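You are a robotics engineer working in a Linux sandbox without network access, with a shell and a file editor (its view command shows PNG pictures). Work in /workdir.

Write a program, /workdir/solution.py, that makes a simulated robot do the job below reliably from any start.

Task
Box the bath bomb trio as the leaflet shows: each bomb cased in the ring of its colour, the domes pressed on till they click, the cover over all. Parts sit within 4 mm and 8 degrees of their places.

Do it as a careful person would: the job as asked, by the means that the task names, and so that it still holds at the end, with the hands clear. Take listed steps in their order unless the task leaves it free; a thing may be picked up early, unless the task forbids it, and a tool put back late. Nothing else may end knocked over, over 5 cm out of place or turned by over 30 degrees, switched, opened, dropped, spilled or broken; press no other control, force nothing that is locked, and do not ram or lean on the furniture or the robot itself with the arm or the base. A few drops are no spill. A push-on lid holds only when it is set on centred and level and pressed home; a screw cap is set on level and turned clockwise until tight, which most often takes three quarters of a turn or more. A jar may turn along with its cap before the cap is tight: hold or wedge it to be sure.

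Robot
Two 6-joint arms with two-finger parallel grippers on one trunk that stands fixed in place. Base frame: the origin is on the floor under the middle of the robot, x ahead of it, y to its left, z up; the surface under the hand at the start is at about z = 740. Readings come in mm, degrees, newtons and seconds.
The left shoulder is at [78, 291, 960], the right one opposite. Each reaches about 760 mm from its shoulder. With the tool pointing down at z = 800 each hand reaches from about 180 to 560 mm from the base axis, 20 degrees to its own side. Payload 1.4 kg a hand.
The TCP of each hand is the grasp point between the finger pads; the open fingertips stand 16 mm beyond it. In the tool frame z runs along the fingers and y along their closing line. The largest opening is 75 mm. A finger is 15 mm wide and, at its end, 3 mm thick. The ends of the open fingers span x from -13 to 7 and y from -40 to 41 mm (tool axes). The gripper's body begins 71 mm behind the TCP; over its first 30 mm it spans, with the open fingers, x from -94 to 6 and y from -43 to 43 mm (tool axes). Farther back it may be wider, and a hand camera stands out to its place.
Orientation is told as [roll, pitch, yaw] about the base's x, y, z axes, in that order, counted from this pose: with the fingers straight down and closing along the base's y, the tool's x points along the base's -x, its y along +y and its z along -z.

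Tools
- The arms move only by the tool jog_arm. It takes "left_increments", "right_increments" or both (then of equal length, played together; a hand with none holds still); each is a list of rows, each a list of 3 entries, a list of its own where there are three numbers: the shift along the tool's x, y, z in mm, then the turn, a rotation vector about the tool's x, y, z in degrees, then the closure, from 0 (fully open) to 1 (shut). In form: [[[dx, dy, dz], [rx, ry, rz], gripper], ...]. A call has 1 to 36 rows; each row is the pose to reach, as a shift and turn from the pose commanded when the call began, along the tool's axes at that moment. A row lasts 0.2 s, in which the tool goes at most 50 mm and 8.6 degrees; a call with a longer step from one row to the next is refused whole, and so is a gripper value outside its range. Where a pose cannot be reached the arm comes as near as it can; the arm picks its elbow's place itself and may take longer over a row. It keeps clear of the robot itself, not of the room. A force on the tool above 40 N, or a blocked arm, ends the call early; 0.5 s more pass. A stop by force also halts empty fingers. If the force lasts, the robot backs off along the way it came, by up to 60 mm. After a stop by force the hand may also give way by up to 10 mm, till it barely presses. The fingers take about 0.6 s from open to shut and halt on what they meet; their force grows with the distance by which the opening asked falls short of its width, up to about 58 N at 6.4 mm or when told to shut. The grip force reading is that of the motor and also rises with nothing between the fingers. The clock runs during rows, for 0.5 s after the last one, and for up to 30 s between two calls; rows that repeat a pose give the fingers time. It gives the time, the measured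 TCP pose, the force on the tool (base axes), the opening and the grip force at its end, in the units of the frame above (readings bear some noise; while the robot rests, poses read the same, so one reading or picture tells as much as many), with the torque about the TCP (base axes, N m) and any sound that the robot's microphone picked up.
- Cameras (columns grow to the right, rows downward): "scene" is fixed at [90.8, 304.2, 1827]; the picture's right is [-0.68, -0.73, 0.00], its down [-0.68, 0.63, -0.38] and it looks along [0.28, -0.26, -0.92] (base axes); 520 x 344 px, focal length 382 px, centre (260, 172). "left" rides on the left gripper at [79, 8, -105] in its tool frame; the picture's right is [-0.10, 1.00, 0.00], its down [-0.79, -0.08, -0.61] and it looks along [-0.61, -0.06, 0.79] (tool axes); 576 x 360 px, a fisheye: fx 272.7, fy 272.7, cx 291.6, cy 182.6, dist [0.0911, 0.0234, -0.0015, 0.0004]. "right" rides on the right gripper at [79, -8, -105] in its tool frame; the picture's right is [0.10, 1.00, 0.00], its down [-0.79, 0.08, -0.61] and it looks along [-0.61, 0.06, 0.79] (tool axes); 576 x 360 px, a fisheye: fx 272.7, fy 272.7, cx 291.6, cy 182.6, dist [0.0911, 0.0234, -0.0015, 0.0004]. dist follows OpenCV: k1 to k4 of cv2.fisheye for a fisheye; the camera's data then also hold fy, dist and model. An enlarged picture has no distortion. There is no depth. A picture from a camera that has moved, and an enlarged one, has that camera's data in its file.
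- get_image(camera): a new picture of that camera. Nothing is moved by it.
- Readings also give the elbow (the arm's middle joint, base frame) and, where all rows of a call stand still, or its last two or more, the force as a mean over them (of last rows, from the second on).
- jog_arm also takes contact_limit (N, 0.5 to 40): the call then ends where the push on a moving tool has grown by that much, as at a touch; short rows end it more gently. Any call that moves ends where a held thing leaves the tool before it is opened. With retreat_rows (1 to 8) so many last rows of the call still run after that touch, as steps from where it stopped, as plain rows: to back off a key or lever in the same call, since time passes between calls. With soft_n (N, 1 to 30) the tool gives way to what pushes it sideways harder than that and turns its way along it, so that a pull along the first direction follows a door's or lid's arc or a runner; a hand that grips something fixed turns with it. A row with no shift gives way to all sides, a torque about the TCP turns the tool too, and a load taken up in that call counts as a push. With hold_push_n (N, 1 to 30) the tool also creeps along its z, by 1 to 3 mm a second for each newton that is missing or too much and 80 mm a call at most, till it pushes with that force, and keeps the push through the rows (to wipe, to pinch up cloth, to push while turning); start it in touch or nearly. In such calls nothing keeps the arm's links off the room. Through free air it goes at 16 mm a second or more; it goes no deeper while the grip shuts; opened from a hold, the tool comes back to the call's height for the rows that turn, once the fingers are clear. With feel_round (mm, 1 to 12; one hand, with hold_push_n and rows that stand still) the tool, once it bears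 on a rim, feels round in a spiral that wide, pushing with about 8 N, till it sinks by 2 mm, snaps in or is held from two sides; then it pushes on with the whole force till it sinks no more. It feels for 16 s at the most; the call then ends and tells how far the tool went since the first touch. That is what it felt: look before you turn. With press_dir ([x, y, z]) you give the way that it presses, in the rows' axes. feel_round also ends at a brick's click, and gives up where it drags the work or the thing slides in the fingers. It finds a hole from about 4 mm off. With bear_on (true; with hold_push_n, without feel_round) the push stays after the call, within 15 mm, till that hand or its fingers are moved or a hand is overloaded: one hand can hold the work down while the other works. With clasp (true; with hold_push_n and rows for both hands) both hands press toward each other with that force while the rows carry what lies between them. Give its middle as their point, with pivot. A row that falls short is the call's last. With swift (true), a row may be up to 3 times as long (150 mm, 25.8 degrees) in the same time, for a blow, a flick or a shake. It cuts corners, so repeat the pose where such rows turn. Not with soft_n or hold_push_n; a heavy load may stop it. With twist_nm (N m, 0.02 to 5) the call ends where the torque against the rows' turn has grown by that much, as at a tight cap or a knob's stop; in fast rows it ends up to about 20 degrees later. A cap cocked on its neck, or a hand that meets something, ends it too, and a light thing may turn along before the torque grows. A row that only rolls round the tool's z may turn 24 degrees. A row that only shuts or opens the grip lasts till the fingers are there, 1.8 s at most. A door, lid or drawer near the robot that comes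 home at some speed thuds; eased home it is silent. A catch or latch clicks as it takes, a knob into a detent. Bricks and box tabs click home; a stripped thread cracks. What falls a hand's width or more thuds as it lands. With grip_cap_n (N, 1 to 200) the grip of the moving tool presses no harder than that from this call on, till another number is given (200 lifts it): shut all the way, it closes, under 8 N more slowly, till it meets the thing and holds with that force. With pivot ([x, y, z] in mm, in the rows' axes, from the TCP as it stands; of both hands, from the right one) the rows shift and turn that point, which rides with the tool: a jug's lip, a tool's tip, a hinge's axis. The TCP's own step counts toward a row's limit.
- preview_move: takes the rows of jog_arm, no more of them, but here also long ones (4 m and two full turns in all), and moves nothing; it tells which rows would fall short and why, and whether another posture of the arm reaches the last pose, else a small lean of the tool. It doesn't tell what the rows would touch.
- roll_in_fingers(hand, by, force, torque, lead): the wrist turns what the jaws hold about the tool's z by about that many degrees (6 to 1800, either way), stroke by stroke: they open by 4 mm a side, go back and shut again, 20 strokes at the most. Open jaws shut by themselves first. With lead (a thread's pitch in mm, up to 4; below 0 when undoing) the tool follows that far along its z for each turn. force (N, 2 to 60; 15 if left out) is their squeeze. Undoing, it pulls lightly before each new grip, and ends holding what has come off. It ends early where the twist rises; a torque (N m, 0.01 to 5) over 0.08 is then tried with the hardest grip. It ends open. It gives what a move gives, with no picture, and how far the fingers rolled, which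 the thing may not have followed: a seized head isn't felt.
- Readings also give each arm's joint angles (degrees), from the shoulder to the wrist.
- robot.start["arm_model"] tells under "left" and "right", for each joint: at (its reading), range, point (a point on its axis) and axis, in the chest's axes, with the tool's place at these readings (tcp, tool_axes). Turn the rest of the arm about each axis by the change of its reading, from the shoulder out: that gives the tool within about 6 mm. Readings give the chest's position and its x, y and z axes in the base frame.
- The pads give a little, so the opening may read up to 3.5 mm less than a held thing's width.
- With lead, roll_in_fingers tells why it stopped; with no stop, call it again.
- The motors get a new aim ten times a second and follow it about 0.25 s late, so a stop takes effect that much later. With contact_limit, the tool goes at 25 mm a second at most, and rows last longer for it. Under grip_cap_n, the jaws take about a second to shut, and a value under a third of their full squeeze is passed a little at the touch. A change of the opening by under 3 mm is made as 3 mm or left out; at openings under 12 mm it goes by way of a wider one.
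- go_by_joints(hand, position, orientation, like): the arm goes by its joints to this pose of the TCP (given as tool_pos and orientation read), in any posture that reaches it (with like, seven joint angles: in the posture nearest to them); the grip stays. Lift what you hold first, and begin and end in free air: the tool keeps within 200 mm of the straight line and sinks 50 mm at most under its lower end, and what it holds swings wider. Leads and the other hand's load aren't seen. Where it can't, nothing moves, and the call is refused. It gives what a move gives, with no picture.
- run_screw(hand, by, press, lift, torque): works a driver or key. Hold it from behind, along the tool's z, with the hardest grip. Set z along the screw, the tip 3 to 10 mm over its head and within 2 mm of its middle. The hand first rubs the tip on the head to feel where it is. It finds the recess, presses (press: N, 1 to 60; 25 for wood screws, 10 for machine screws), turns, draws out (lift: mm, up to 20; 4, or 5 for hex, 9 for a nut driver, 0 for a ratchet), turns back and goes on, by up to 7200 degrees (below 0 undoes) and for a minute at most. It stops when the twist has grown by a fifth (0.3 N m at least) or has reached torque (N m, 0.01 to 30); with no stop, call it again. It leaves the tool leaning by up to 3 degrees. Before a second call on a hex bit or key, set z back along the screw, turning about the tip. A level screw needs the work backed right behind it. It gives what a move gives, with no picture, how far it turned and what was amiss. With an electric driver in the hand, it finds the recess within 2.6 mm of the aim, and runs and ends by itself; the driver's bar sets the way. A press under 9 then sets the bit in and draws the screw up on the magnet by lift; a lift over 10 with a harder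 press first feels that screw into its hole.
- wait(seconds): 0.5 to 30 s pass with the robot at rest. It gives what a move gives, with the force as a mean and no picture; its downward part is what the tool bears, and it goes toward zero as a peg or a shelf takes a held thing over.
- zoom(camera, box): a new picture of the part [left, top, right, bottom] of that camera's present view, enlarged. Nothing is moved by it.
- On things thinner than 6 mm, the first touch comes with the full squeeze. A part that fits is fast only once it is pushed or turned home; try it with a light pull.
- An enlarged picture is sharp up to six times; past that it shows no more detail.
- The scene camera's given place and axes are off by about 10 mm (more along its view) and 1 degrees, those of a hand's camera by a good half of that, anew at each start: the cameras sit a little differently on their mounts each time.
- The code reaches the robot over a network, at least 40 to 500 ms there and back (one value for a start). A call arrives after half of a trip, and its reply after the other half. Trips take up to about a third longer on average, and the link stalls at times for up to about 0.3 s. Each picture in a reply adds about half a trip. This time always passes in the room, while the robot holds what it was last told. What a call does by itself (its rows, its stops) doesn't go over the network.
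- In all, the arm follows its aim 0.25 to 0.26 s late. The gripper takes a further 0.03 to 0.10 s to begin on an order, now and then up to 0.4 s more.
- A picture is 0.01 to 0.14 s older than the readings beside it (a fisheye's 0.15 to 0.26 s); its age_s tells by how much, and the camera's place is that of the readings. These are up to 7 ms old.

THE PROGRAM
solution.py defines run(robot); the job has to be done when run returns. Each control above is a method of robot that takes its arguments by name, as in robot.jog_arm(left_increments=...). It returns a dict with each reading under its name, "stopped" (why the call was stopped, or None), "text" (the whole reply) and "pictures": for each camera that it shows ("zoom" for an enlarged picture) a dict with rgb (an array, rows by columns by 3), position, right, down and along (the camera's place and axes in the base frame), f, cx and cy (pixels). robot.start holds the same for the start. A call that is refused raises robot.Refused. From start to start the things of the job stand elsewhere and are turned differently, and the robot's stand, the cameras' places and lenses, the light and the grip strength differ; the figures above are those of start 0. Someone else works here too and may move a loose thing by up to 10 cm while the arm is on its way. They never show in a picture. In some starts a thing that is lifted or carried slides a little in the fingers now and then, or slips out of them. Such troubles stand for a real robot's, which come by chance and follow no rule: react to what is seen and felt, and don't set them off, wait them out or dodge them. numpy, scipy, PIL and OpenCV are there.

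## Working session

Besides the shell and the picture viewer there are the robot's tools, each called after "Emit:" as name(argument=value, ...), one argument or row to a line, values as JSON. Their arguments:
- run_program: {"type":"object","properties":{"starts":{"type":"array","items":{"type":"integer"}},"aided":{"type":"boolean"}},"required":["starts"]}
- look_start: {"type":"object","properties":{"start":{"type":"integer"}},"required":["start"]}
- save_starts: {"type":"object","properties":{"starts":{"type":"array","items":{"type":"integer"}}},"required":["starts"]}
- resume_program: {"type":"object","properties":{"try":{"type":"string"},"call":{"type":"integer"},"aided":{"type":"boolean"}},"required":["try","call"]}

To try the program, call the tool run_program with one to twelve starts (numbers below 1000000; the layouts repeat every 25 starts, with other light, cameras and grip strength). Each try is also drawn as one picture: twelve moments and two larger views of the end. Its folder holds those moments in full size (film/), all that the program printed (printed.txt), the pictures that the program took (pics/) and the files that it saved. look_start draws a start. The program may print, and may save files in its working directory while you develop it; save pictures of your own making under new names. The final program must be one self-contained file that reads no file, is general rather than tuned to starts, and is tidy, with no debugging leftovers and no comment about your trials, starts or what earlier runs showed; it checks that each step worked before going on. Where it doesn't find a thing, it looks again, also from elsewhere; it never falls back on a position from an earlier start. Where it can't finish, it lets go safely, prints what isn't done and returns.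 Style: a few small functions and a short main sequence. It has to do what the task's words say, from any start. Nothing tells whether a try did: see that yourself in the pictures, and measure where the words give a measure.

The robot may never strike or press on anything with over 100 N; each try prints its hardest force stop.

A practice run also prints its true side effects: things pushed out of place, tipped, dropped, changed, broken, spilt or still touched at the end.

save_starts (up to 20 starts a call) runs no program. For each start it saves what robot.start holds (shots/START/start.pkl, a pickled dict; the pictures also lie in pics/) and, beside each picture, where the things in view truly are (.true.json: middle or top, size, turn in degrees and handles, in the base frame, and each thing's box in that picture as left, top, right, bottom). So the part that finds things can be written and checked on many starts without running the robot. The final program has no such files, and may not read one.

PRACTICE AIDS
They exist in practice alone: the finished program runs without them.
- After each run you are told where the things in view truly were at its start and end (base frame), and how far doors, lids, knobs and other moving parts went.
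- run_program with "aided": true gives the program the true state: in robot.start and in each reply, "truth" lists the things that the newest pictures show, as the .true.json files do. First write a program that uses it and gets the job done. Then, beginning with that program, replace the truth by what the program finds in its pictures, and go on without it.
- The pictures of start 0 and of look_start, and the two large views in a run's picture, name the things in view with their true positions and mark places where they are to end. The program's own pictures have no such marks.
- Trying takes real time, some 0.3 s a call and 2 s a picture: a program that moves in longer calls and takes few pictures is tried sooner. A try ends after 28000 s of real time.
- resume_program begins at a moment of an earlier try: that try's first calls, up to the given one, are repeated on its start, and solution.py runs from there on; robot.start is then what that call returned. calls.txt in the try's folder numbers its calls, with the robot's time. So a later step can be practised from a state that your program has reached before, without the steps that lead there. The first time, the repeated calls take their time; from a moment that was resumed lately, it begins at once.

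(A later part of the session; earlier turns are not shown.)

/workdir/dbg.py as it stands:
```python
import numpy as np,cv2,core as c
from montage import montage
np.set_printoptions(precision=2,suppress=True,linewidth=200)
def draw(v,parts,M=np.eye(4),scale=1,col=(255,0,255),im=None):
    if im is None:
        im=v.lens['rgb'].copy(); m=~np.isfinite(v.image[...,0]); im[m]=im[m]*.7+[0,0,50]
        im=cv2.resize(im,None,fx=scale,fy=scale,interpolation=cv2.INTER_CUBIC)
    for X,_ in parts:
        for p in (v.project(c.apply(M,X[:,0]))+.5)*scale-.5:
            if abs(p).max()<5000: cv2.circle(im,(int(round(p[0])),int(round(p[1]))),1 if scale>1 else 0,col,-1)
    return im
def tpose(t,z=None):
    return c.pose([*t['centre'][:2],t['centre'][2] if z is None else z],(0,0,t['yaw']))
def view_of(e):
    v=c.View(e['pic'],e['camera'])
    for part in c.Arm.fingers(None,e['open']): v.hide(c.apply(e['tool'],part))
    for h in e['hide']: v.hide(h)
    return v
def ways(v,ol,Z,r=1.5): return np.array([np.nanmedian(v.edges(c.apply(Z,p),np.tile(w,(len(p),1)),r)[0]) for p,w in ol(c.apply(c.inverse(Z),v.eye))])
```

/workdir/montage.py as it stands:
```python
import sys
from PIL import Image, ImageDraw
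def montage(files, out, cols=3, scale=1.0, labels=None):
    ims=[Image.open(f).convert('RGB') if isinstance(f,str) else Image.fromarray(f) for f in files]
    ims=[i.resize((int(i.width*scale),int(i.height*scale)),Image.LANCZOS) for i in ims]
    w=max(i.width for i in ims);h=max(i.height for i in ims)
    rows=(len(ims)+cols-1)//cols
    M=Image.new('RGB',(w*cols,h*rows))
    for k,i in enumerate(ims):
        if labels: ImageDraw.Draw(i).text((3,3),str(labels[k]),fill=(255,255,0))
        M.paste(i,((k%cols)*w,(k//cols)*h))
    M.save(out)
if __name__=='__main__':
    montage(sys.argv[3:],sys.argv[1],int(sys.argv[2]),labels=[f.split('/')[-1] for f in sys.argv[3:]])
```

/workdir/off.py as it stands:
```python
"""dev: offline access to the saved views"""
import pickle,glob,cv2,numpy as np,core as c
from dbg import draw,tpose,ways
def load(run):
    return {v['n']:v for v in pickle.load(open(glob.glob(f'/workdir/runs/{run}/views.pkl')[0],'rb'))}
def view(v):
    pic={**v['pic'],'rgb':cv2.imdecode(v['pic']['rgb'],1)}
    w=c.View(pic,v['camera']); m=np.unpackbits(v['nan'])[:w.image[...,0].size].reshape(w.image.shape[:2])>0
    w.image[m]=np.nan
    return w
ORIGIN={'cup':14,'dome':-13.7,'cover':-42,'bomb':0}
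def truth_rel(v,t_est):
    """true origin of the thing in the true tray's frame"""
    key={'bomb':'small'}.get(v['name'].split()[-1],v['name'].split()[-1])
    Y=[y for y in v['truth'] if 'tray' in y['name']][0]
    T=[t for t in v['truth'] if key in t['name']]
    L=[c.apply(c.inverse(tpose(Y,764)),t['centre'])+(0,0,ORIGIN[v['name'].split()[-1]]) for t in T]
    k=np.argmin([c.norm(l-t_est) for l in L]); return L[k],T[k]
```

```bash
cd /workdir && cat src/e_job.py
```

```text
# ---------------------------------------------------------------- what is where

PARK = (250, 450, 1000, 0)    # x, y, z and lean of the left hand; the right one mirrors it
LOOKOUTS = [(260, 400, 990, -3), (420, 420, 990, 6), (400, 140, 990, 6), (260, 130, 990, -3), (500, 420, 980, 22),
            (340, 270, 980, 0), (330, 540, 960, 0), (480, 160, 970, 22), (240, 280, 970, -8)]


class Scene:
    """What the hands' cameras have found out about the tray and the things."""

    def __init__(self, robot):
        self.arms = [Arm(robot, name) for name in SIDE]
        self.tray = None
        self.loose = []
        self.boxed = {}    # by name and ring, with their places in the tray's frame
        self.mat = np.zeros(TABLE.shape[:2])
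        self.chance = np.random.default_rng(0)

    def in_tray(self, tray):
        return [Thing(thing.name, tray @ thing.place) for thing in self.boxed.values()]

    def things(self):
        return self.loose + self.in_tray(self.tray)

    def on_tray(self, place):
        return (abs((inverse(self.tray) @ place)[:2, 3]) < (109, 41)).all()

    def is_known(self, thing):
        """Whether another thing of its kind is already noted at its place."""
        return any(other is not thing and other.name == thing.name
                   and norm(other.place[:3, 3] - thing.place[:3, 3]) < 25 for other in self.things())

    def forget(self, thing):
        self.loose = [other for other in self.loose if other is not thing]

    def travel(self, arm, tool, load=None):
        """Go to a pose, high enough over the things on the way."""
        start = arm.tool
        points = np.concatenate([[(*start[:2, 3], TRAY_TOP)], *(thing.body for thing in self.things())])
        way = cKDTree(np.linspace(start[:2, 3], tool[:2, 3], 40))
        hang = 20 if load is None else start[2, 3] - load.body[:, 2].min()
        level = points[way.query(points[:, :2])[0] < 110 + (load is not None) * 30, 2].max() + hang + 22
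        if norm(start[:2, 3] - tool[:2, 3]) > 25 or norm(twist(inverse(start) @ tool)[3:]) > 10:
            arm.rise(max(level - start[2, 3], 0))
            arm.move(arm.within_reach(raised(tool, max(level - tool[2, 3], 0))))
        arm.move(tool)

    def use(self, arm):
        """Get the other arm out of this one's way."""
        for other in self.arms:
            if other is not arm:
                self.go(other, *PARK)

    def go(self, arm, x, y, z, lean):
        tool = pose((x, y * arm.side, z)) @ spin("y", 180 - lean)
        if norm(arm.tool[:3, 3] - tool[:3, 3]) > 40:
            self.travel(arm, arm.within_reach(tool))

    def tour(self, near):
        """Bring the hands to their lookouts one by one; with a place, to about there, the nearest first."""
        stops = [(arm, lookout) for part in (LOOKOUTS[:4], LOOKOUTS[4:]) for arm in self.arms for lookout in part]
        if near is not None:
            stops = [(arm, lookout + self.chance.uniform((0, -25, -40, 0), (25, 25, 0, 0))) for arm, lookout in stops]
            stops.sort(key=lambda stop: norm(near[:2, 3] - (stop[1][0] + 30, stop[1][1] * stop[0].side)))
        for arm, lookout in stops:
            self.use(arm)
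            self.go(arm, *lookout)
            yield arm

    def read_tray(self, arm, guess, spread, things):
        """Fit the tray's outline to a close look, leaving out what these things hide."""
        view, outline = arm.look(apply(guess, TRAY_BODY)), tray_outline
        for thing in things:
            if thing.name != "cover":
                view.hide(thing.body)
            elif norm(thing.place[:2, 3] - guess[:2, 3]) < 40:
                ribbon = np.uint8(tint(np.log(view.image), "ribbon", 0.2) > 0.2)
                view.image[cv2.dilate(ribbon, np.ones((7, 7))) > 0] = np.nan
                outline = veiled_tray_outline
        return locate(view, outline, guess, BOX, spread)

    def find_tray(self, arm):
        """The tray's pose, if this arm's camera shows it anywhere."""
        guess = spot_tray(arm.look())
        if guess is not None:
            score, seen = self.read_tray(arm, guess, 20, self.in_tray(guess))
            if score > 0.7 and abs(seen[2, 3] - TRAY_TOP) < 70:
                return seen
        return None

    def correct(self, arm, seen, slack):
        """Correct an arm by a sighting of the tray. A tray that is off by more than the slack has been moved."""
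        off = twist(inverse(self.tray) @ seen)
        if norm(off[:2]) > slack or abs(off[5]) > slack / 4:
            self.tray = levelled(seen, TRAY_TOP)
        return arm.calibrate(seen, self.tray)

    def see_tray(self, arm, part):
        """Measure the tray under a part. A look through the cover counts only if it is quite plain."""
        score, seen = self.read_tray(arm, self.tray, 9, [*self.things(), part])
        if score < 0.6:
            raise TrayLost("the tray isn't seen where it was")
        return self.tray if part.name == "cover" and score < 0.9 else self.correct(arm, seen, 15)

    def seek_tray(self):
        for arm in self.tour(self.tray):
            if (seen := self.find_tray(arm)) is not None:
                self.correct(arm, seen, 20)
                break

    def calibrate(self, arm):
        """Find the camera's mount and the tray, then the arm's errors by views of the tray from several sides."""
        self.use(arm)
        views, seen = [], None
        for lookout in LOOKOUTS:
            self.go(arm, *lookout)
            views.append(arm.look())
            if len(views) == 4:
                arm.find_mount(views)
            if len(views) >= 4 and (seen := self.find_tray(arm)) is not None:
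                break
        else:
            raise Trouble("the tray isn't found")
        if self.tray is None:
            self.tray = levelled(seen, TRAY_TOP)
        arm.calibrate(seen, self.tray)
        for back, height, swing in ((70, 230, 0), (70, 140, -25), (30, 110, 0), (90, 170, 25)):
            place = pose(self.tray[:3, 3], (0, 0, arm.bearing(self.tray))) @ pose((-back, 0, height), (0, 0, swing))
            arm.move(arm.within_reach(min((place @ leaning(lean) for lean in range(10, 35, 5)), key=arm.strain)))
            if (seen := self.find_tray(arm)) is not None:
                self.correct(arm, seen, 45)

    def scan(self, arm, tray_too):
        """Note the things that the hand's camera shows and that aren't known yet."""
        view = arm.look()
        radius = 1.3 * (view.eye[2] - MAT)
        self.mat = np.fmax(self.mat, tint(view.from_above(MAT), "mat") * (norm(TABLE - view.eye[:2]) < radius))
        for guesses in (*spot_bombs(view), *spot_covers(view), *spot_cases(view)):
            point = guesses[0].place[:3, 3]
            if (norm(point[:2] - view.eye[:2]) < radius and (tray_too or not self.on_tray(guesses[0].place))
                    and all(norm(thing.place[:2, 3] - point[:2]) > 30 for thing in self.loose)):
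                self.identify(arm, guesses)

    def identify(self, arm, guesses):
        """Take a close look at something, and note it as what fits it well. A ring looks much like a cup."""
        view = arm.look(np.concatenate([thing.body for thing in guesses]))
        fits = [(*locate(view, thing.kind.outline, thing.place, thing.kind.freedom, 24), thing) for thing in guesses]
        score, place, thing = max(fits, key=lambda found: found[0])
        thing.place = place
        least = 0.8 if thing.name == "cup" and self.on_tray(place) else 0.6
        if score > least and -25 < place[2, 3] - thing.kind.rest - MAT < 45 and not self.is_known(thing):
            self.loose.append(thing)

    def survey(self, wanted, near):
        """Look round till all the wanted things are known."""
        tour = self.tour(near)
        while Counter(wanted) - Counter(thing.name for thing in self.loose) and (arm := next(tour, None)):
            self.scan(arm, near is not None)

    def measure(self, arm, thing, spread, held=False):
        """Take a thing's place from a close look; one that isn't there is forgotten. Cases give in the grip."""
        kind = thing.kind
        squash = arm.opening / kind.widths[0]
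        squash = (1, squash if held and kind.freedom is ROUND and squash < 0.985 else 1, 1)
        view = arm.look(apply(thing.place, kind.body + np.sign(kind.body) * (spread + 4)))
        score, place = locate(view, lambda eye: [(curve * squash, colour) for curve, colour in kind.outline(eye)],
                              thing.place, kind.freedom, spread)
        if score < 0.45:
            thing.missed += 1
            if thing.missed > 2 or not self.on_tray(thing.place):
                self.forget(thing)
            raise Trouble(f"the {thing.name} isn't seen where it should be")
        thing.place, thing.missed = place, 0
        if self.is_known(thing):
            self.forget(thing)
            raise Trouble(f"that {thing.name} is another one")

    def free_places(self, name):
        """Places on the bare mat where a thing of this kind could be set down."""
        kind = KINDS[name]
        room = distance_transform_edt(self.mat > 0.5) * 2
        others = cKDTree(np.concatenate([apply(self.tray, TRAY_BODY), *(thing.body for thing in self.things())])[:, :2])
        for x, y in TABLE[::20, ::20][room[::20, ::20] > 42]:
            for yaw in range(0, 180, 30) if kind.freedom is BOX else (0,):
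                place = pose((x, y, MAT + kind.rest), (0, 0, yaw))
                points = apply(place, kind.body)[:, :2]
                if (map_coordinates(room, (points - TABLE[0, 0]).T / 2, order=0).min() > 10
                        and others.query(points)[0].min() > 25):
                    yield place


# ---------------------------------------------------------------- the job

STEPS = [(name.format(ring), ring) for name in ("cup", "{} bomb", "dome") for ring in RINGS] + [("cover", "purple")]
TRIES = 8    # at each step


@dataclass
class Stance:
    """A way to hold a thing at a place."""
    cost: float
    arm: Arm
    place: np.ndarray    # the thing's pose, turned as the hand needs it
    hold: np.ndarray     # the tool's pose in the thing's frame
    width: float


@dataclass
class Load:
    """A thing in the fingers."""
    thing: Thing
    held: np.ndarray     # its pose in the tool's frame
    stance: Stance       # how and where it was taken


class Job(Scene):
    """The steps of the boxing."""

    def __init__(self, robot):
        super().__init__(robot)
        self.load = None
        self.last = None          # where the hands last worked
        self.tries = Counter()    # of each step
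        self.failures = 0         # in a row

    def open_steps(self):
        return [step for step in STEPS if step not in self.boxed]

    def stances(self, name, place):
        """The best stance at a place for each arm, turn of the grip and lean of the hand."""
        kind, best = KINDS[name], {}
        bodies = [thing.body for thing in self.things() if norm(thing.place[:2, 3] - place[:2, 3]) > 15]
        others = cKDTree(np.concatenate([apply(self.tray, TRAY_BODY - (0, 0, 30 * self.on_tray(place))), *bodies]))
        for arm, turn, lean in product(self.arms, kind.widths, range(-20, 50, 5)):
            hold = pose((0, 0, kind.pinch), (0, 0, turn)) @ leaning(lean)
            hand = hand_points(min(kind.widths[turn] + 16, 75))
            yaws = (heading(place[:, 0]) + np.array([0, 180]) if kind.freedom is BOX
                    else arm.bearing(place) + np.arange(-75, 76, 15))
            for yaw in yaws:
                swing = (yaw + turn - arm.bearing(place) + 180) % 360 - 180
                tool = turned(place, yaw) @ hold
                if abs(swing) < 100 and (cost := max(arm.strain(tool), arm.strain(raised(tool, 60)))) < np.inf:
                    gap = others.query(apply(tool, hand))[0].min()
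                    cost += ((lean - 15) / 12) ** 2 + (swing / 60) ** 2 + (max(18 - gap, 0) / 4) ** 2 + turn / 90
                    cost += (name == "cover") * (max(lean - 20, 0) / 10) ** 2 + self.failures * self.chance.uniform(0, 3)
                    key = arm, turn, lean * (kind.freedom is not BALL)
                    if key not in best or cost < best[key].cost:
                        best[key] = Stance(cost, arm, turned(place, yaw), hold, kind.widths[turn])
        return best

    @staticmethod
    def best_pair(picks, drops):
        """The cost and the stances of the best way to take a thing at one place and set it at another."""
        return min([(0.6 * picks[key].cost + drops[key].cost, picks[key], drops[key]) for key in picks if key in drops],
                   key=lambda pair: pair[0], default=(np.inf, None, None))

    def plan(self, thing, drops):
        """How to take a thing and where to set it: at its goal, or at a place from which that is easier."""
        picks = self.stances(thing.name, thing.place)
        cost, pick, drop = self.best_pair(picks, drops)
        direct = True
        if cost > min([stance.cost for stance in drops.values()], default=np.inf) + 5:
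            for place in self.free_places(thing.name):
                between = self.stances(thing.name, place)
                first, second = self.best_pair(picks, between), self.best_pair(between, drops)
                if (total := 0.5 * first[0] + second[0] + 2 + norm(place[:3, 3] - thing.place[:3, 3]) / 300) < cost:
                    cost, pick, drop, direct = total, first[1], first[2], False
        if pick is None:
            raise Trouble(f"no hand can bring the {thing.name} to its place")
        return pick, drop, direct

    def hover(self, thing, stance=None):
        """Bring the open hand over a thing and measure it."""
        stance = stance or min(self.stances(thing.name, thing.place).values(), key=lambda stance: stance.cost)
        thing.place = self.last = stance.place
        self.use(stance.arm)
        self.travel(stance.arm, raised(thing.place @ stance.hold, 60))
        self.measure(stance.arm, thing, 24)
        return stance

    def take(self, thing, stance):
        """Home in on a thing, grip it and lift it."""
        arm, hold = self.hover(thing, stance).arm, stance.hold
        arm.move(raised(thing.place @ hold, 22))
        self.measure(arm, thing, 9)
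        arm.grip(stance.width + 16)
        arm.settle(PINCH, raised(thing.place @ hold @ PINCH, 22), across=1.5, turn=2)
        arm.move(thing.place @ hold, 50)
        for _ in range(3):
            self.measure(arm, thing, 5)
            if not arm.settle(PINCH, thing.place @ hold @ PINCH, across=1.3, turn=2):
                break
        if norm(arm.miss(arm.q, PINCH, thing.place @ hold @ PINCH)[:3]) > 4.5:
            raise Trouble(f"the hand doesn't get to the {thing.name}")
        self.forget(thing)
        stance.place = thing.place
        self.load = Load(thing, inverse(arm.tool) @ thing.place, stance)
        arm.grip(0)
        arm.rise(30, 60)
        self.check_load()

    def check_load(self):
        """See that the thing is still in the fingers, and how it lies there."""
        thing, arm = self.load.thing, self.load.stance.arm
        if abs(arm.opening - self.load.stance.width) > 9:
            raise Trouble(f"the {thing.name} isn't in the fingers")
        thing.place = arm.tool @ self.load.held
        self.measure(arm, thing, 9, held=True)
        self.load.held = inverse(arm.tool) @ thing.place

    def let_go(self):
        thing, arm = self.load.thing, self.load.stance.arm
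        thing.place, self.load = arm.tool @ self.load.held, None
        self.loose.append(thing)
        arm.grip(arm.opening + 15)
        arm.rise(40, 60)
        arm.grip(75)

    def set_down(self, place):
        """Put the load down and open the fingers."""
        arm, tool = self.load.stance.arm, place @ inverse(self.load.held)
        self.travel(arm, arm.within_reach(raised(tool, 25)), self.load.thing)
        arm.move(arm.within_reach(raised(tool, -4)), 40)
        self.let_go()

    def sight(self, seat):
        """Look at the load and at the tray; gives where the seat is."""
        self.check_load()
        return self.see_tray(self.load.stance.arm, self.load.thing) @ seat

    def over_cup(self, arm, seat, ring):
        """The seat, shifted as its cup stands: that has some play in its ring."""
        tray = self.see_tray(arm, self.load.thing)
        cup = Thing("cup", tray @ levelled(seat, KINDS["cup"].seat))
        score, place = fit(arm.look(cup.body), cup_outline, cup.place, (3, 3, *[0.01] * 4), (3, 2, 1.5, 1, 1))
        if score < 0.3:
            if self.load.thing.name != "dome":
                del self.boxed["cup", ring]
                self.loose.append(cup)
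            raise Trouble("the cup isn't seen in its ring")
        return pose((inverse(tray) @ place)[:3, 3] * (1, 1, 0) - seat[:3, 3] * (1, 1, 0)) @ seat

    def enter(self, seat):
        """Line the load up just over its seat and dip it in. Tells whether it went in."""
        arm, load, kind = self.load.stance.arm, self.load, self.load.thing.kind
        for _ in range(4):
            entry = raised(self.sight(seat), kind.entry)
            if not arm.settle(load.held, entry, 4, turn=0.3 if kind.freedom is BOX else 5):
                break
        return arm.sink(load.held, entry, min(4, kind.entry - kind.release))

    def put(self, stance, ring):
        """Bring the load over its seat, line it up by sight, lower it and let go."""
        arm, load, kind = stance.arm, self.load, self.load.thing.kind
        seat = inverse(self.tray) @ stance.place
        self.travel(arm, raised(stance.place @ inverse(load.held), kind.stops[0]), load.thing)
        if load.thing.name not in ("cup", "cover") and not load.thing.clicked:
            seat = self.over_cup(arm, seat, ring)
        for height in kind.stops[1:]:
            arm.move(raised(self.sight(seat) @ inverse(load.held), height), 60)
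        outward = inverse(self.tray)[:3, :3] @ spin("z", arm.bearing(stance.place))[:3, 0]
        if not any(self.enter(pose(shift * outward) @ seat) for shift in (0, -1, 1)):
            raise Trouble(f"the {load.thing.name} doesn't go in")
        if kind.entry - kind.release > 4:
            arm.move(raised(self.sight(seat) @ inverse(load.held), kind.release), 25)
        self.let_go()

    def bring(self, thing, seat, ring):
        """Carry a thing to its seat, by way of a place on the mat if need be. Gives the arm that put it there."""
        for _ in range(3):
            pick, drop, direct = self.plan(thing, self.stances(thing.name, self.tray @ seat))
            self.take(thing, pick)
            if thing.kind.freedom is BALL:
                self.load.held[:3, :3] = drop.hold[:3, :3].T
            if direct:
                self.put(drop, ring)
                return drop.arm
            self.set_down(drop.place)
        raise Trouble(f"the {thing.name} doesn't get nearer to its place")

    def sits(self, arm, thing, seat):
        """Whether a look shows the thing level in its seat."""
        self.measure(arm, thing, 12)
        in_hand = inverse(arm.tool) @ thing.place
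        place = inverse(self.see_tray(arm, thing)) @ arm.tool @ in_hand
        thing.place = self.tray @ place
        return norm(place[:3, 3] - seat[:3, 3]) < 3 and (tilt(place) < 5 or thing.kind.freedom is BALL)

    def press_home(self, dome):
        """Press on a dome's top with the fingertips till it clicks. Gives the arm that did."""
        stance = self.hover(dome)
        arm, top = stance.arm, stance.place @ stance.hold
        top[:3, 3] = dome.place[:3, 3] + (0, 0, 30.5)
        arm.grip(20)
        arm.move(raised(top @ inverse(TIPS), 6), 60)
        arm.settle(TIPS, top, 4, 1.0)
        arm.sink(TIPS, top, 0.5)
        dome.clicked = arm.press(top)
        arm.rise(30, 60)
        arm.grip(75)
        return arm

    def box(self, name, ring):
        """Get a thing into its seat, and see that it sits there. One that is there already is only looked at."""
        seat = pose((RINGS[ring], 0, KINDS[name].seat))
        self.survey([name for name, _ in self.open_steps()], self.last)
        ways = {thing: norm(thing.place[:3, 3] - (self.tray @ seat)[:3, 3]) for thing in self.loose if thing.name == name}
        if not ways:
            raise Trouble(f"no {name} is found")
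        thing = min(ways, key=ways.get)
        there = ways[thing] < 12 and self.failures % 4 < 3 and self.sits(self.hover(thing).arm, thing, seat)
        if not there and not self.sits(self.bring(thing, seat, ring), thing, seat):
            raise Trouble(f"the {name} doesn't sit right")
        if name == "dome" and not thing.clicked and not (self.sits(self.press_home(thing), thing, seat) and thing.clicked):
            raise Trouble("the dome isn't home")
        self.forget(thing)
        self.boxed[name, ring] = Thing(name, seat)

    def recover(self):
        """After a trouble: put back what is still held, and bring the hands up."""
        if self.load:
            self.last = self.load.stance.arm.tool
        for _ in range(2):
            with suppress(Trouble):
                if self.load and self.load.stance.arm.opening > 12:
                    self.set_down(self.load.stance.place)
        self.load = None
        for arm in self.arms:
            with suppress(Trouble):
                arm.grip(min(arm.opening + 15, 75))
                arm.rise(max(860 - arm.tool[2, 3], 0))
                arm.grip(75)

    def attempt(self, name, ring):
        """One go at a step. Tells whether it is worth going on."""
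        self.tries[name, ring] += 1
        try:
            self.box(name, ring)
            self.failures = 0
        except Trouble as trouble:
            print(f"{name}, {ring} ring: {trouble}")
            self.failures += 1
            self.recover()
            if isinstance(trouble, TrayLost):
                self.seek_tray()
            return self.tries[name, ring] < TRIES
        return True


def run(robot):
    job = Job(robot)
    try:
        for arm in job.arms:
            job.calibrate(arm)
        while job.open_steps() and job.attempt(*job.open_steps()[0]):
            pass
        job.use(None)
    except Trouble as trouble:
        print(f"Stopped: {trouble}")
    if job.open_steps():
        print("Not done:", ", ".join(f"{name} ({ring} ring)" for name, ring in job.open_steps()))
```

```bash
cd /workdir && cat spy.py && cat diag.py sh.py summ.py && grep -n "" runs/028_start20/log.txt | sed -n 1,110p | cut -c1-220
```

```text
"""dev: logs what core does, with the truth beside it where the run is aided"""
import sys,time,pickle,functools,traceback
from dbg import *
S=dict(n=0,t=0,truth=[],all={},views=[],job=None)
def log(*a):
    if a==('',): return
    with open('log.txt','a') as f: print('%4d'%S['t'],*a,file=f)
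class Rob:
    def __init__(s,r): s.r=r; s.start=r.start; s.Refused=r.Refused; s.calls=0; s.note(r.start)
    def note(s,r):
        S['t']=r.get('time',S['t'])
        if r.get('pictures'): S['truth']=r.get('truth',[])
        if r.get('heard'): log('   HEARD',r['heard'])
        if r.get('stopped'): log('   STOPPED',r['stopped'])
    def __getattr__(s,n):
        def f(**k):
            s.calls+=1
            try: r=getattr(s.r,n)(**k)
            except s.Refused as e: log('   REFUSED',n,e); raise
            s.note(r); return r
        return f
def fmt(P,yaw=False): return '(%.1f %.1f %.1f|%.1f %.1f%s)'%(*P[:3,3],*(P[:2,2]*57.3),'|%.1f'%c.heading(P[:,0]) if yaw else '')
def true_near(name,p):
    key={'bomb':'small'}.get(name.split()[-1],name.split()[-1]); T=[t for t in S['truth'] if key in t['name']]
    if not T: return ''
    t=min(T,key=lambda t:c.norm(np.array(t['centre'][:2])-p[:2])); o='T%s t%d'%(tuple(int(x) for x in t['centre']),t['tilt'])
    if key in('tray','cover'): o+=' y%d'%t['yaw']
    Y=[y for y in S['truth'] if 'tray' in y['name']]
    if Y and key!='tray':
        l=c.apply(c.inverse(tpose(Y[0],764)),t['centre'])
        if abs(l[0])<120 and abs(l[1])<50: o+=' rel(%.1f %.1f)'%(l[0],l[1])
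    return o
_locate=c.locate
def locate(view,outline,guess,freedom,spread):
    g,P=_locate(view,outline,guess,freedom,spread); fr=sys._getframe(1)
    while fr.f_code.co_name.startswith('<'): fr=fr.f_back
    who=fr.f_code.co_name; name=(fr.f_locals['thing'].name if who=='measure' else None) or {c.tray_outline:'tray',c.veiled_tray_outline:'tray'}.get(outline) or [k for k,v in c.KINDS.items() if v.outline is outline][0]
    S['n']+=1; tag=who[:4]+'_'+name.replace(' ','')
    cv2.imwrite('d%03d_%s.jpg'%(S['n'],tag),draw(view,outline(c.apply(c.inverse(P),view.eye)),P,col=(0,0,255) if name=='cover' else (255,0,255))[::-1,::-1,::-1])
    arm=fr.f_locals.get('arm'); S['views'].append(dict(n=S['n'],who=who,name=name,pic={**view.lens,'rgb':cv2.imencode('.png',view.lens['rgb'])[1]},nan=np.packbits(np.isnan(view.image[...,0])),camera=view.camera,guess=guess,spread=spread,P=P,g=g,tool=arm.tool,open=arm.opening,held=fr.f_locals.get('held'),truth=S['truth']))
    d=c.twist(c.inverse(guess)@P)
    log('   %3d'%S['n'],tag,'%.2f'%g,fmt(P,name in('tray','cover')),'d(%.1f %.1f %.1f)'%tuple(d[:3]),('op%.1f'%arm.opening if fr.f_locals.get('held') else ''),true_near(name,P[:3,3]))
    return g,P
c.locate=locate
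def wrap(cls,name,before=None,after=None):
    f=getattr(cls,name)
    def g(self,*a,**k):
        if before: log(before(self,*a,**k))
        r=f(self,*a,**k)
        if after: log(after(self,r,*a,**k))
        return r
    setattr(cls,name,g)
def st(s): return '%s r%d lean%d swing%d c%.1f w%d'%(s.arm.name[0],c.norm(s.place[:2,3]-s.arm.shoulder[:2,3]),np.degrees(np.arccos(-s.hold[2,2]))+.5,(c.heading(-(s.place@s.hold)[:,0])-s.arm.bearing(s.place)+180)%360-180,s.cost,s.width)
wrap(c.Job,'box',before=lambda j,n,r:'BOX %s %s call %d cpu %d drag %s'%(n,r,j.arms[0].robot.calls,time.process_time(),[a.drag[:,[1,3,4]].T.round(1).tolist() for a in j.arms]))
wrap(c.Job,'plan',after=lambda j,r,*a:' PLAN %s -> %s %s'%(st(r[0]),st(r[1]),'' if r[2] else 'RELAY %s'%fmt(r[1].place,1)))
wrap(c.Job,'sits',after=lambda j,r,a,t,s:' SEAT %s %s %s'%(t.name,fmt(c.inverse(s)@c.inverse(j.tray)@t.place,t.name=='cover'),r))
wrap(c.Job,'recover',before=lambda j:' TROUBLE %s'%(sys.exc_info()[1],))
wrap(c.Scene,'calibrate',after=lambda j,r,a:' CALIB %s %s'%(a.name,a.errors.round(1)))
wrap(c.Scene,'survey',after=lambda j,r,*a:' LOOSE %s'%' '.join(t.name[:3]+str(t.place[:2,3].round().astype(int)) for t in j.loose) if S.pop('scanned',0) else '')
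_scan=c.Scene.scan
def scan(*a): S['scanned']=1; _scan(*a)
c.Scene.scan=scan
c.TRIES=3
wrap(c.Arm,'sink',before=lambda a,h,g,d:'  over %s'%a.miss(a.q,h,g).round(1),after=lambda a,r,h,g,d:'  sunk %s %s'%(a.miss(a.q,h,g).round(1),r))
wrap(c.Job,'let_go',before=lambda j:'  release at %s'%(fmt(c.inverse(j.tray)@j.load.stance.arm.tool@j.load.held)))
wrap(c.Arm,'press',before=lambda a,g:'  press from %s'%a.miss(a.q,c.TIPS,g).round(1),after=lambda a,r,g:'  PRESSED %s %s'%(r,a.miss(a.q,c.TIPS,g).round(1)))
wrap(c.Job,'over_cup',after=lambda j,r,*a:'  cup at %s'%r[:2,3].round(1))
wrap(c.Job,'enter',after=lambda j,r,s:'  ENTER %s %s'%(j.load.thing.name,r))
_play=c.Arm.play
def play(a,aims):
    _play(a,aims); f=sys._getframe(1)
    if f.f_code.co_name=='press':
        R=c.spin('z',-a.bearing(a.tool))[:3,:3]; log('     f',f.f_locals['force'],'off',(R@a.miss(a.q,c.TIPS,f.f_locals['goal'])[:3]).round(1),'F',(R@a.reply[a.name+'_force']).round(1),'dq',(a.q-f.f_locals['q']).round(1))
    f=f.f_back
    f=f.f_back
    if f.f_code.co_name=='settle':
        L=f.f_locals; R=c.spin('z',-a.bearing(a.tool))[:3,:3]; log('     settle',(R@L['off'][:3]).round(1),L['off'][3].round(1),'step',L['step'][[1,3,4,5]].round(2),'got',(a.q-S['q'])[[1,3,4,5]].round(2),'e%.1f'%(a.q-S['q'])[2])
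def play0(a,aims):
    S['q']=a.q.copy()
_jog=c.Arm.jog
def jog(a,steps,**k):
    S['q']=a.q.copy(); _jog(a,steps,**k)
c.Arm.play=play; c.Arm.jog=jog
def run(robot):
    try: c.run(Rob(robot)); log('END cpu %d'%time.process_time())
    except BaseException: log('CRASH',traceback.format_exc()); raise
    finally: pickle.dump(S['views'],open('views.pkl','wb'))
"""python3 diag.py run n,n,.. [cols scale]: refit saved views, edge points green (good), yellow (weak), red (off)"""
from off import *
from montage import montage
import sys
V=load(sys.argv[1]); F=[];Ls=[]
for n in map(int,sys.argv[2].split(',')):
    v=V[n]; w=view(v); ol=c.tray_outline if v['name']=='tray' else c.KINDS[v['name']].outline
    fr=c.BOX if v['name']=='tray' else c.KINDS[v['name']].freedom
    g,P=c.locate(w,ol,v['guess'],fr,v['spread'])
    C,col=c.traced(w,ol,P); way,s,_=w.edges(C,col,1)
    im=draw(w,[],P,1)
    for p,a,b in zip(w.project(C[:,0]),way,s):
        if np.isfinite(b): cv2.circle(im,tuple(int(round(x)) for x in p),1,(255,255,0) if b<=.4 else (0,255,0) if abs(a)<.45 else (255,0,0),-1)
    cv2.imwrite(f'v/x{len(F)}.png',im[::-1,::-1,::-1]); F.append(f'v/x{len(F)}.png'); Ls.append('%d %s %.2f'%(n,v['name'],g))
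montage(F,'v/a.png',cols=int(sys.argv[3]) if len(sys.argv)>3 else 3,scale=float(sys.argv[4]) if len(sys.argv)>4 else .8,labels=Ls)
import sys,glob
from montage import montage
run=glob.glob(f'/workdir/runs/{sys.argv[1]}')[0]
F=[sorted(glob.glob(f'{run}/d{int(n):02d}_*.png')+glob.glob(f'{run}/d{int(n):03d}_*.jpg'))[0] for n in sys.argv[2].split(',')]
montage(F,'/workdir/v/a.png',cols=int(sys.argv[3]) if len(sys.argv)>3 else 3,scale=float(sys.argv[4]) if len(sys.argv)>4 else .8,labels=[f.split('/')[-1] for f in F])
"""python3 summ.py 023: one block for each try of a run"""
import sys,glob,re
for d in sorted(glob.glob(f'/workdir/runs/{sys.argv[1]}_*')):
    o=[]
    for l in open(d+'/log.txt'):
        t=l[:5].strip(); w=l[5:].split()
        if not w: continue
        if w[0]=='BOX': o.append('|'+(w[1][0] if w[2]!='bomb' else 'b')+('v' if w[1]=='cover' else ''))
        elif w[0]=='TROUBLE': o.append(f' [{t}: '+' '.join(w[1:])[:60]+'] ')
        elif w[0]=='PLAN' and 'RELAY' in l: o.append('R')
        elif w[0]=='ENTER' and w[-1]=='False': o.append('x')
        elif w[0]=='PRESSED': o.append('+' if w[1]=='True' else '-')
        elif w[0] in('STOPPED','REFUSED','CRASH'): o.append(f' <{t}: '+' '.join(w)[:70]+'> ')
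        elif w[0]=='HEARD' and w[1]!='snap': o.append(f' <{t}: {" ".join(w[1:])}> ')
        elif w[0]=='END': o.append(f' END {t}')
    print(d.split('/')[-1][4:],''.join(o))
1:  32      1 read_tray 1.00 (371.9 -116.5 772.5|2.0 3.4|-87.4) d(22.6 14.3 -26.4)  T(376, -105, 755) t0 y-90
2:  38      2 read_tray 1.00 (363.0 -118.3 763.8|0.3 0.1|-88.1) d(0.3 0.9 -0.2)  T(376, -105, 755) t0 y-90
3:  42      3 read_tray 1.00 (372.3 -115.7 764.3|-0.3 0.1|-87.6) d(-0.3 0.3 0.3)  T(376, -105, 755) t0 y-90
4:  47      4 read_tray 0.99 (372.1 -115.3 763.7|-0.2 0.1|-87.3) d(-0.7 0.1 -0.3)  T(376, -105, 755) t0 y-90
5:  51      5 read_tray 0.98 (371.0 -116.8 763.4|0.0 0.0|-87.4) d(-1.2 1.1 -0.6)  T(376, -105, 755) t0 y-90
6:  51  CALIB left [-18.  -23.2   5.3   0.8   0.1   1.   -0.    1.   -1.3   0.3   3.3  -0.8]
7:  77      6 read_tray 1.00 (370.8 -97.7 765.0|-0.1 -0.3|-87.2) d(-0.4 -1.2 1.0)  T(376, -105, 755) t0 y-90
8:  82      7 read_tray 1.00 (378.8 -123.0 764.3|-1.0 0.5|-88.0) d(-1.0 -1.2 0.3)  T(376, -105, 755) t0 y-90
9:  86      8 read_tray 1.00 (373.9 -114.7 763.5|0.0 -0.1|-87.3) d(0.7 -0.1 -0.5)  T(376, -105, 755) t0 y-90
10:  91      9 read_tray 0.98 (371.8 -116.8 763.6|-0.4 -0.2|-87.3) d(-1.2 -0.2 -0.4)  T(376, -105, 755) t0 y-90
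11:  95     10 read_tray 1.00 (373.1 -118.0 764.4|-0.2 -0.2|-87.4) d(-0.0 -0.9 0.4)  T(376, -105, 755) t0 y-90
12:  95  CALIB right [ 12.7 -36.4   4.2  -2.   -0.    3.4   0.   -0.3   0.1  -0.3  -1.7   3.7]
13:  95 BOX cup orange call 55 cpu 8 drag [[[0.0, 0.0], [0.0, 0.0], [0.0, 0.0]], [[0.0, 0.0], [0.0, 0.0], [0.0, 0.0]]]
14: 105     11 iden_orangebomb 1.00 (231.8 254.8 772.9|-0.0 0.0) d(-0.2 2.8 4.9)  T(249, 260, 768) t0
15: 105     12 iden_purplebomb 1.00 (241.4 126.4 769.2|-0.0 0.0) d(-0.6 0.4 1.2)  T(253, 131, 768) t0
16: 105     13 iden_greenbomb 0.78 (286.4 27.0 764.7|-0.0 0.0) d(0.4 -3.0 -3.3)  T(294, 32, 768) t0
17: 105     14 iden_cup 1.00 (214.2 -25.6 769.4|0.2 -1.4) d(-0.4 -12.9 -4.6)  T(220, -18, 760) t0
18: 105     15 iden_dome 0.18 (217.9 -68.3 730.6|0.2 -0.4) d(0.3 -18.4 -15.4)  T(249, -130, 762) t0
19: 105     16 iden_cup 0.24 (306.1 94.2 759.9|9.4 -8.3) d(-2.6 -18.0 -14.1)  T(220, -18, 760) t0
20: 105     17 iden_dome 0.09 (309.0 84.3 769.4|1.6 3.8) d(-11.0 -1.6 23.4)  T(249, -130, 762) t0
21: 105     18 iden_cup 0.14 (302.3 180.3 758.8|3.9 -12.8) d(-4.6 -12.6 -15.2)  T(475, 172, 760) t0
22: 105     19 iden_dome 0.10 (313.4 171.0 722.7|-5.5 2.7) d(-4.5 -2.7 -23.3)  T(249, -130, 762) t0
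23: 105     20 iden_cup 0.09 (304.4 262.1 761.5|3.8 0.4) d(5.3 -13.5 -12.5)  T(475, 172, 760) t0
24: 105     21 iden_dome 0.12 (294.7 289.1 728.9|1.1 -1.4) d(-14.9 25.6 -17.1)  T(249, -130, 762) t0
25: 105     22 iden_cup 0.63 (505.0 264.0 773.5|0.6 -1.6) d(0.2 1.8 -0.5)  T(525, 257, 754) t0
26: 105     23 iden_dome 0.14 (535.1 254.4 725.1|-5.2 -4.5) d(1.9 5.5 -20.9)  T(249, -130, 762) t0
27: 114     24 iden_cup 0.86 (464.6 173.1 772.9|-0.4 -1.5) d(0.5 -1.9 -1.1)  T(475, 172, 760) t0
28: 114     25 iden_dome 0.18 (476.2 150.9 732.8|-6.4 6.3) d(-0.7 -0.3 -13.2)  T(249, -130, 762) t0
29: 114     26 iden_cup 0.27 (313.4 97.9 760.5|7.3 -10.7) d(-4.9 -15.7 -13.5)  T(220, -18, 760) t0
30: 114     27 iden_dome 0.11 (330.5 91.3 769.4|-4.3 0.8) d(12.8 7.0 23.4)  T(249, -130, 762) t0
31: 128     28 iden_cup 0.39 (244.2 -143.4 759.1|1.5 0.4) d(2.7 -6.7 -14.9)  T(220, -18, 760) t0
32: 128     29 iden_dome 0.70 (245.1 -148.0 747.7|1.8 1.4) d(-1.8 13.0 1.7)  T(249, -130, 762) t0
33: 128     30 iden_cup 0.09 (305.4 149.1 770.9|7.3 -0.1) d(0.4 -14.1 -3.1)  T(475, 172, 760) t0
34: 128     31 iden_dome 0.06 (319.8 166.6 745.8|3.6 0.9) d(4.0 1.7 -0.2)  T(249, -130, 762) t0
35: 140     32 iden_cup 1.00 (224.9 -45.9 767.5|-0.8 2.2) d(0.6 9.9 -6.5)  T(220, -18, 760) t0
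36: 140     33 iden_dome 0.16 (229.0 -15.2 729.7|-1.2 -2.5) d(1.1 10.9 -16.3)  T(249, -130, 762) t0
37: 140     34 iden_cup 0.46 (306.0 -381.6 803.0|-4.5 -2.3) d(-12.6 -2.6 29.0)  T(220, -18, 760) t0
38: 140     35 iden_dome 0.65 (325.0 -380.4 757.2|0.5 2.0) d(-5.2 -3.5 11.2)  T(309, -355, 762) t0
39: 140     36 iden_cup 0.39 (218.5 -575.6 805.6|-10.3 0.1) d(-3.9 16.8 31.6)  T(220, -18, 760) t0
40: 140     37 iden_dome 0.67 (228.6 -608.8 737.7|-1.1 -0.4) d(2.8 -0.1 -8.3)  T(201, -573, 756) t0
41: 140     38 iden_cup 0.17 (291.0 -12.7 760.8|2.7 4.7) d(-2.6 -8.9 -13.2)  T(220, -18, 760) t0
42: 140     39 iden_dome 0.19 (308.2 18.6 746.0|-5.6 -5.4) d(5.1 -11.7 -0.0)  T(249, -130, 762) t0
43: 149     40 iden_cover 0.98 (479.5 -511.6 760.4|-1.9 2.3|67.0) d(0.0 6.9 14.4)  T(452, -498, 788) t0 y65
44: 149  LOOSE ora[232 255] pur[241 126] gre[286  27] cup[214 -26] cup[505 264] cup[465 173] dom[ 245 -148] dom[ 325 -380] dom[ 229 -609] cov[ 479 -512]
45: 149  PLAN l r360 lean5 swing44 c4.5 w52 -> l r465 lean5 swing0 c0.7 w52 
46: 163     41 meas_cup 0.98 (209.2 -38.5 774.4|0.3 0.2) d(-0.3 -13.7 5.3)  T(220, -18, 760) t0
47: 166     42 meas_cup 0.47 (210.4 -38.9 773.5|1.7 -0.3) d(1.2 0.1 -0.9)  T(220, -18, 760) t0
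48: 170      settle [-3.8 -1.  -0.9] -0.1 step [ 0.   -0.88  0.17  0.  ] got [ 0.05 -1.    0.06  0.02] e-0.0
49: 172      settle [ 0.9 -0.3 -1.4] -0.0 step [-0.23  0.36  0.13  0.  ] got [-0.02  0.33  0.08 -0.06] e-0.1
50: 175     43 meas_cup 0.03 (206.3 -38.2 771.9|4.1 -1.2) d(-4.0 -0.7 -1.7)  T(220, -18, 760) t0
51: 175  TROUBLE the cup isn't seen where it should be
52: 182 BOX cup orange call 107 cpu 20 drag [[[0.1, 0.0], [-0.1, 0.0], [0.0, 0.1]], [[0.0, 0.0], [0.0, 0.0], [0.0, 0.0]]]
53: 196     44 iden_cup 0.62 (357.1 -117.3 781.9|0.8 0.2) d(-5.3 -0.7 7.9)  T(220, -18, 760) t0
54: 196     45 iden_dome 0.35 (372.6 -120.1 745.6|-1.7 3.3) d(-6.1 -4.8 -0.4)  T(249, -130, 762) t0
55: 196     46 iden_cup 0.62 (359.7 -181.2 782.2|0.8 0.2) d(-4.7 -1.4 8.2)  T(220, -18, 760) t0
56: 196     47 iden_dome 0.36 (377.5 -181.7 744.0|1.2 -12.3) d(-3.3 2.7 -2.0)  T(249, -130, 762) t0
57: 196     48 iden_cup 0.97 (208.5 -35.9 774.9|0.6 -0.6) d(-0.5 2.1 0.9)  T(220, -18, 760) t0
58: 196     49 iden_dome 0.43 (211.0 -25.7 733.3|-3.4 -14.9) d(-0.1 3.8 -12.7)  T(249, -130, 762) t0
59: 196     50 iden_cup 0.64 (354.4 -53.4 781.5|0.7 0.3) d(-2.3 -0.1 7.5)  T(220, -18, 760) t0
60: 196     51 iden_dome 0.43 (371.9 -50.5 743.0|1.3 13.8) d(-0.5 -4.3 -3.0)  T(249, -130, 762) t0
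61: 196     52 iden_cup 0.27 (294.3 -344.9 787.2|-3.2 1.5) d(-6.8 7.6 13.2)  T(220, -18, 760) t0
62: 196     53 iden_dome 0.85 (310.4 -369.9 746.3|0.7 0.6) d(-1.3 3.1 0.3)  T(309, -355, 762) t0
63: 196     54 iden_cup 0.19 (293.4 237.9 758.2|2.9 7.6) d(3.8 15.0 -15.8)  T(475, 172, 760) t0
64: 196     55 iden_dome 0.09 (310.5 270.7 733.8|1.9 3.0) d(11.4 15.2 -12.2)  T(249, -130, 762) t0
65: 196  LOOSE ora[232 255] pur[241 126] gre[286  27] cup[505 264] cup[465 173] dom[ 245 -148] dom[ 325 -380] dom[ 229 -609] cov[ 479 -512] cup[209 -36]
66: 196  PLAN r r303 lean5 swing-60 c5.4 w52 -> r r398 lean5 swing-30 c1.2 w52 
67: 207     56 meas_cup 0.89 (204.1 -37.9 773.6|1.2 -0.0) d(-4.4 -1.9 -1.3)  T(220, -18, 760) t0
68: 210     57 meas_cup 0.35 (206.3 -39.0 773.1|2.6 -0.4) d(2.1 -1.2 -0.5)  T(220, -18, 760) t0
69: 210  TROUBLE the cup isn't seen where it should be
70: 217 BOX cup orange call 127 cpu 23 drag [[[0.1, 0.0], [-0.1, 0.0], [0.0, 0.1]], [[0.0, 0.0], [0.0, 0.0], [0.0, 0.0]]]
71: 222     58 iden_cup 0.62 (358.6 -117.4 781.4|0.8 0.2) d(-4.4 0.6 7.4)  T(220, -18, 760) t0
72: 222     59 iden_dome 0.34 (372.8 -113.3 745.3|-2.7 -4.8) d(-5.3 4.7 -0.7)  T(249, -130, 762) t0
73: 222     60 iden_cup 0.62 (356.1 -53.4 781.0|0.8 0.3) d(-3.1 1.3 7.0)  T(220, -18, 760) t0
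74: 222     61 iden_dome 0.38 (372.0 -51.8 743.9|-0.3 13.2) d(-1.8 -2.9 -2.1)  T(249, -130, 762) t0
75: 222     62 iden_cup 0.97 (209.1 -36.4 774.8|0.7 -0.9) d(-0.6 1.1 0.8)  T(220, -18, 760) t0
76: 222     63 iden_dome 0.50 (209.8 -27.1 731.6|1.1 -9.1) d(-0.6 2.9 -14.4)  T(249, -130, 762) t0
77: 222     64 iden_cup 0.65 (361.1 -181.3 781.7|0.8 0.3) d(-2.0 1.8 7.7)  T(220, -18, 760) t0
78: 222     65 iden_dome 0.43 (377.2 -183.0 744.7|0.2 -13.2) d(-0.9 6.4 -1.3)  T(249, -130, 762) t0
79: 222     66 iden_cup 0.29 (295.3 -341.5 790.1|-5.7 -0.2) d(-6.4 10.3 16.1)  T(220, -18, 760) t0
80: 222     67 iden_dome 0.84 (310.4 -371.2 745.8|0.8 0.6) d(-0.6 2.6 -0.2)  T(309, -355, 762) t0
81: 222     68 iden_cup 0.17 (294.3 235.7 758.9|0.2 8.2) d(2.2 14.4 -15.1)  T(475, 172, 760) t0
82: 222     69 iden_dome 0.12 (315.9 267.2 735.4|-3.6 2.6) d(15.4 14.2 -10.6)  T(249, -130, 762) t0
83: 222  LOOSE ora[232 255] pur[241 126] gre[286  27] cup[505 264] cup[465 173] dom[ 245 -148] dom[ 325 -380] dom[ 229 -609] cov[ 479 -512] cup[209 -36]
84: 222  PLAN l r367 lean10 swing74 c5.6 w52 -> l r465 lean10 swing-30 c0.4 w52 
85: 241     70 meas_cup 0.54 (208.1 -40.5 775.3|-0.2 0.3) d(-1.7 -3.9 0.6)  T(220, -18, 760) t0
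86: 244     71 meas_cup 0.00 (208.8 -39.8 775.5|0.4 0.7) d(0.9 0.6 0.2)  T(220, -18, 760) t0
87: 244  TROUBLE the cup isn't seen where it should be
88: 260 END cpu 28
```

```bash
cd /workdir && python3 sh.py 028_start20 41,42,43,56,57,70,71,14 4 0.7
```

```text
(no output)
```

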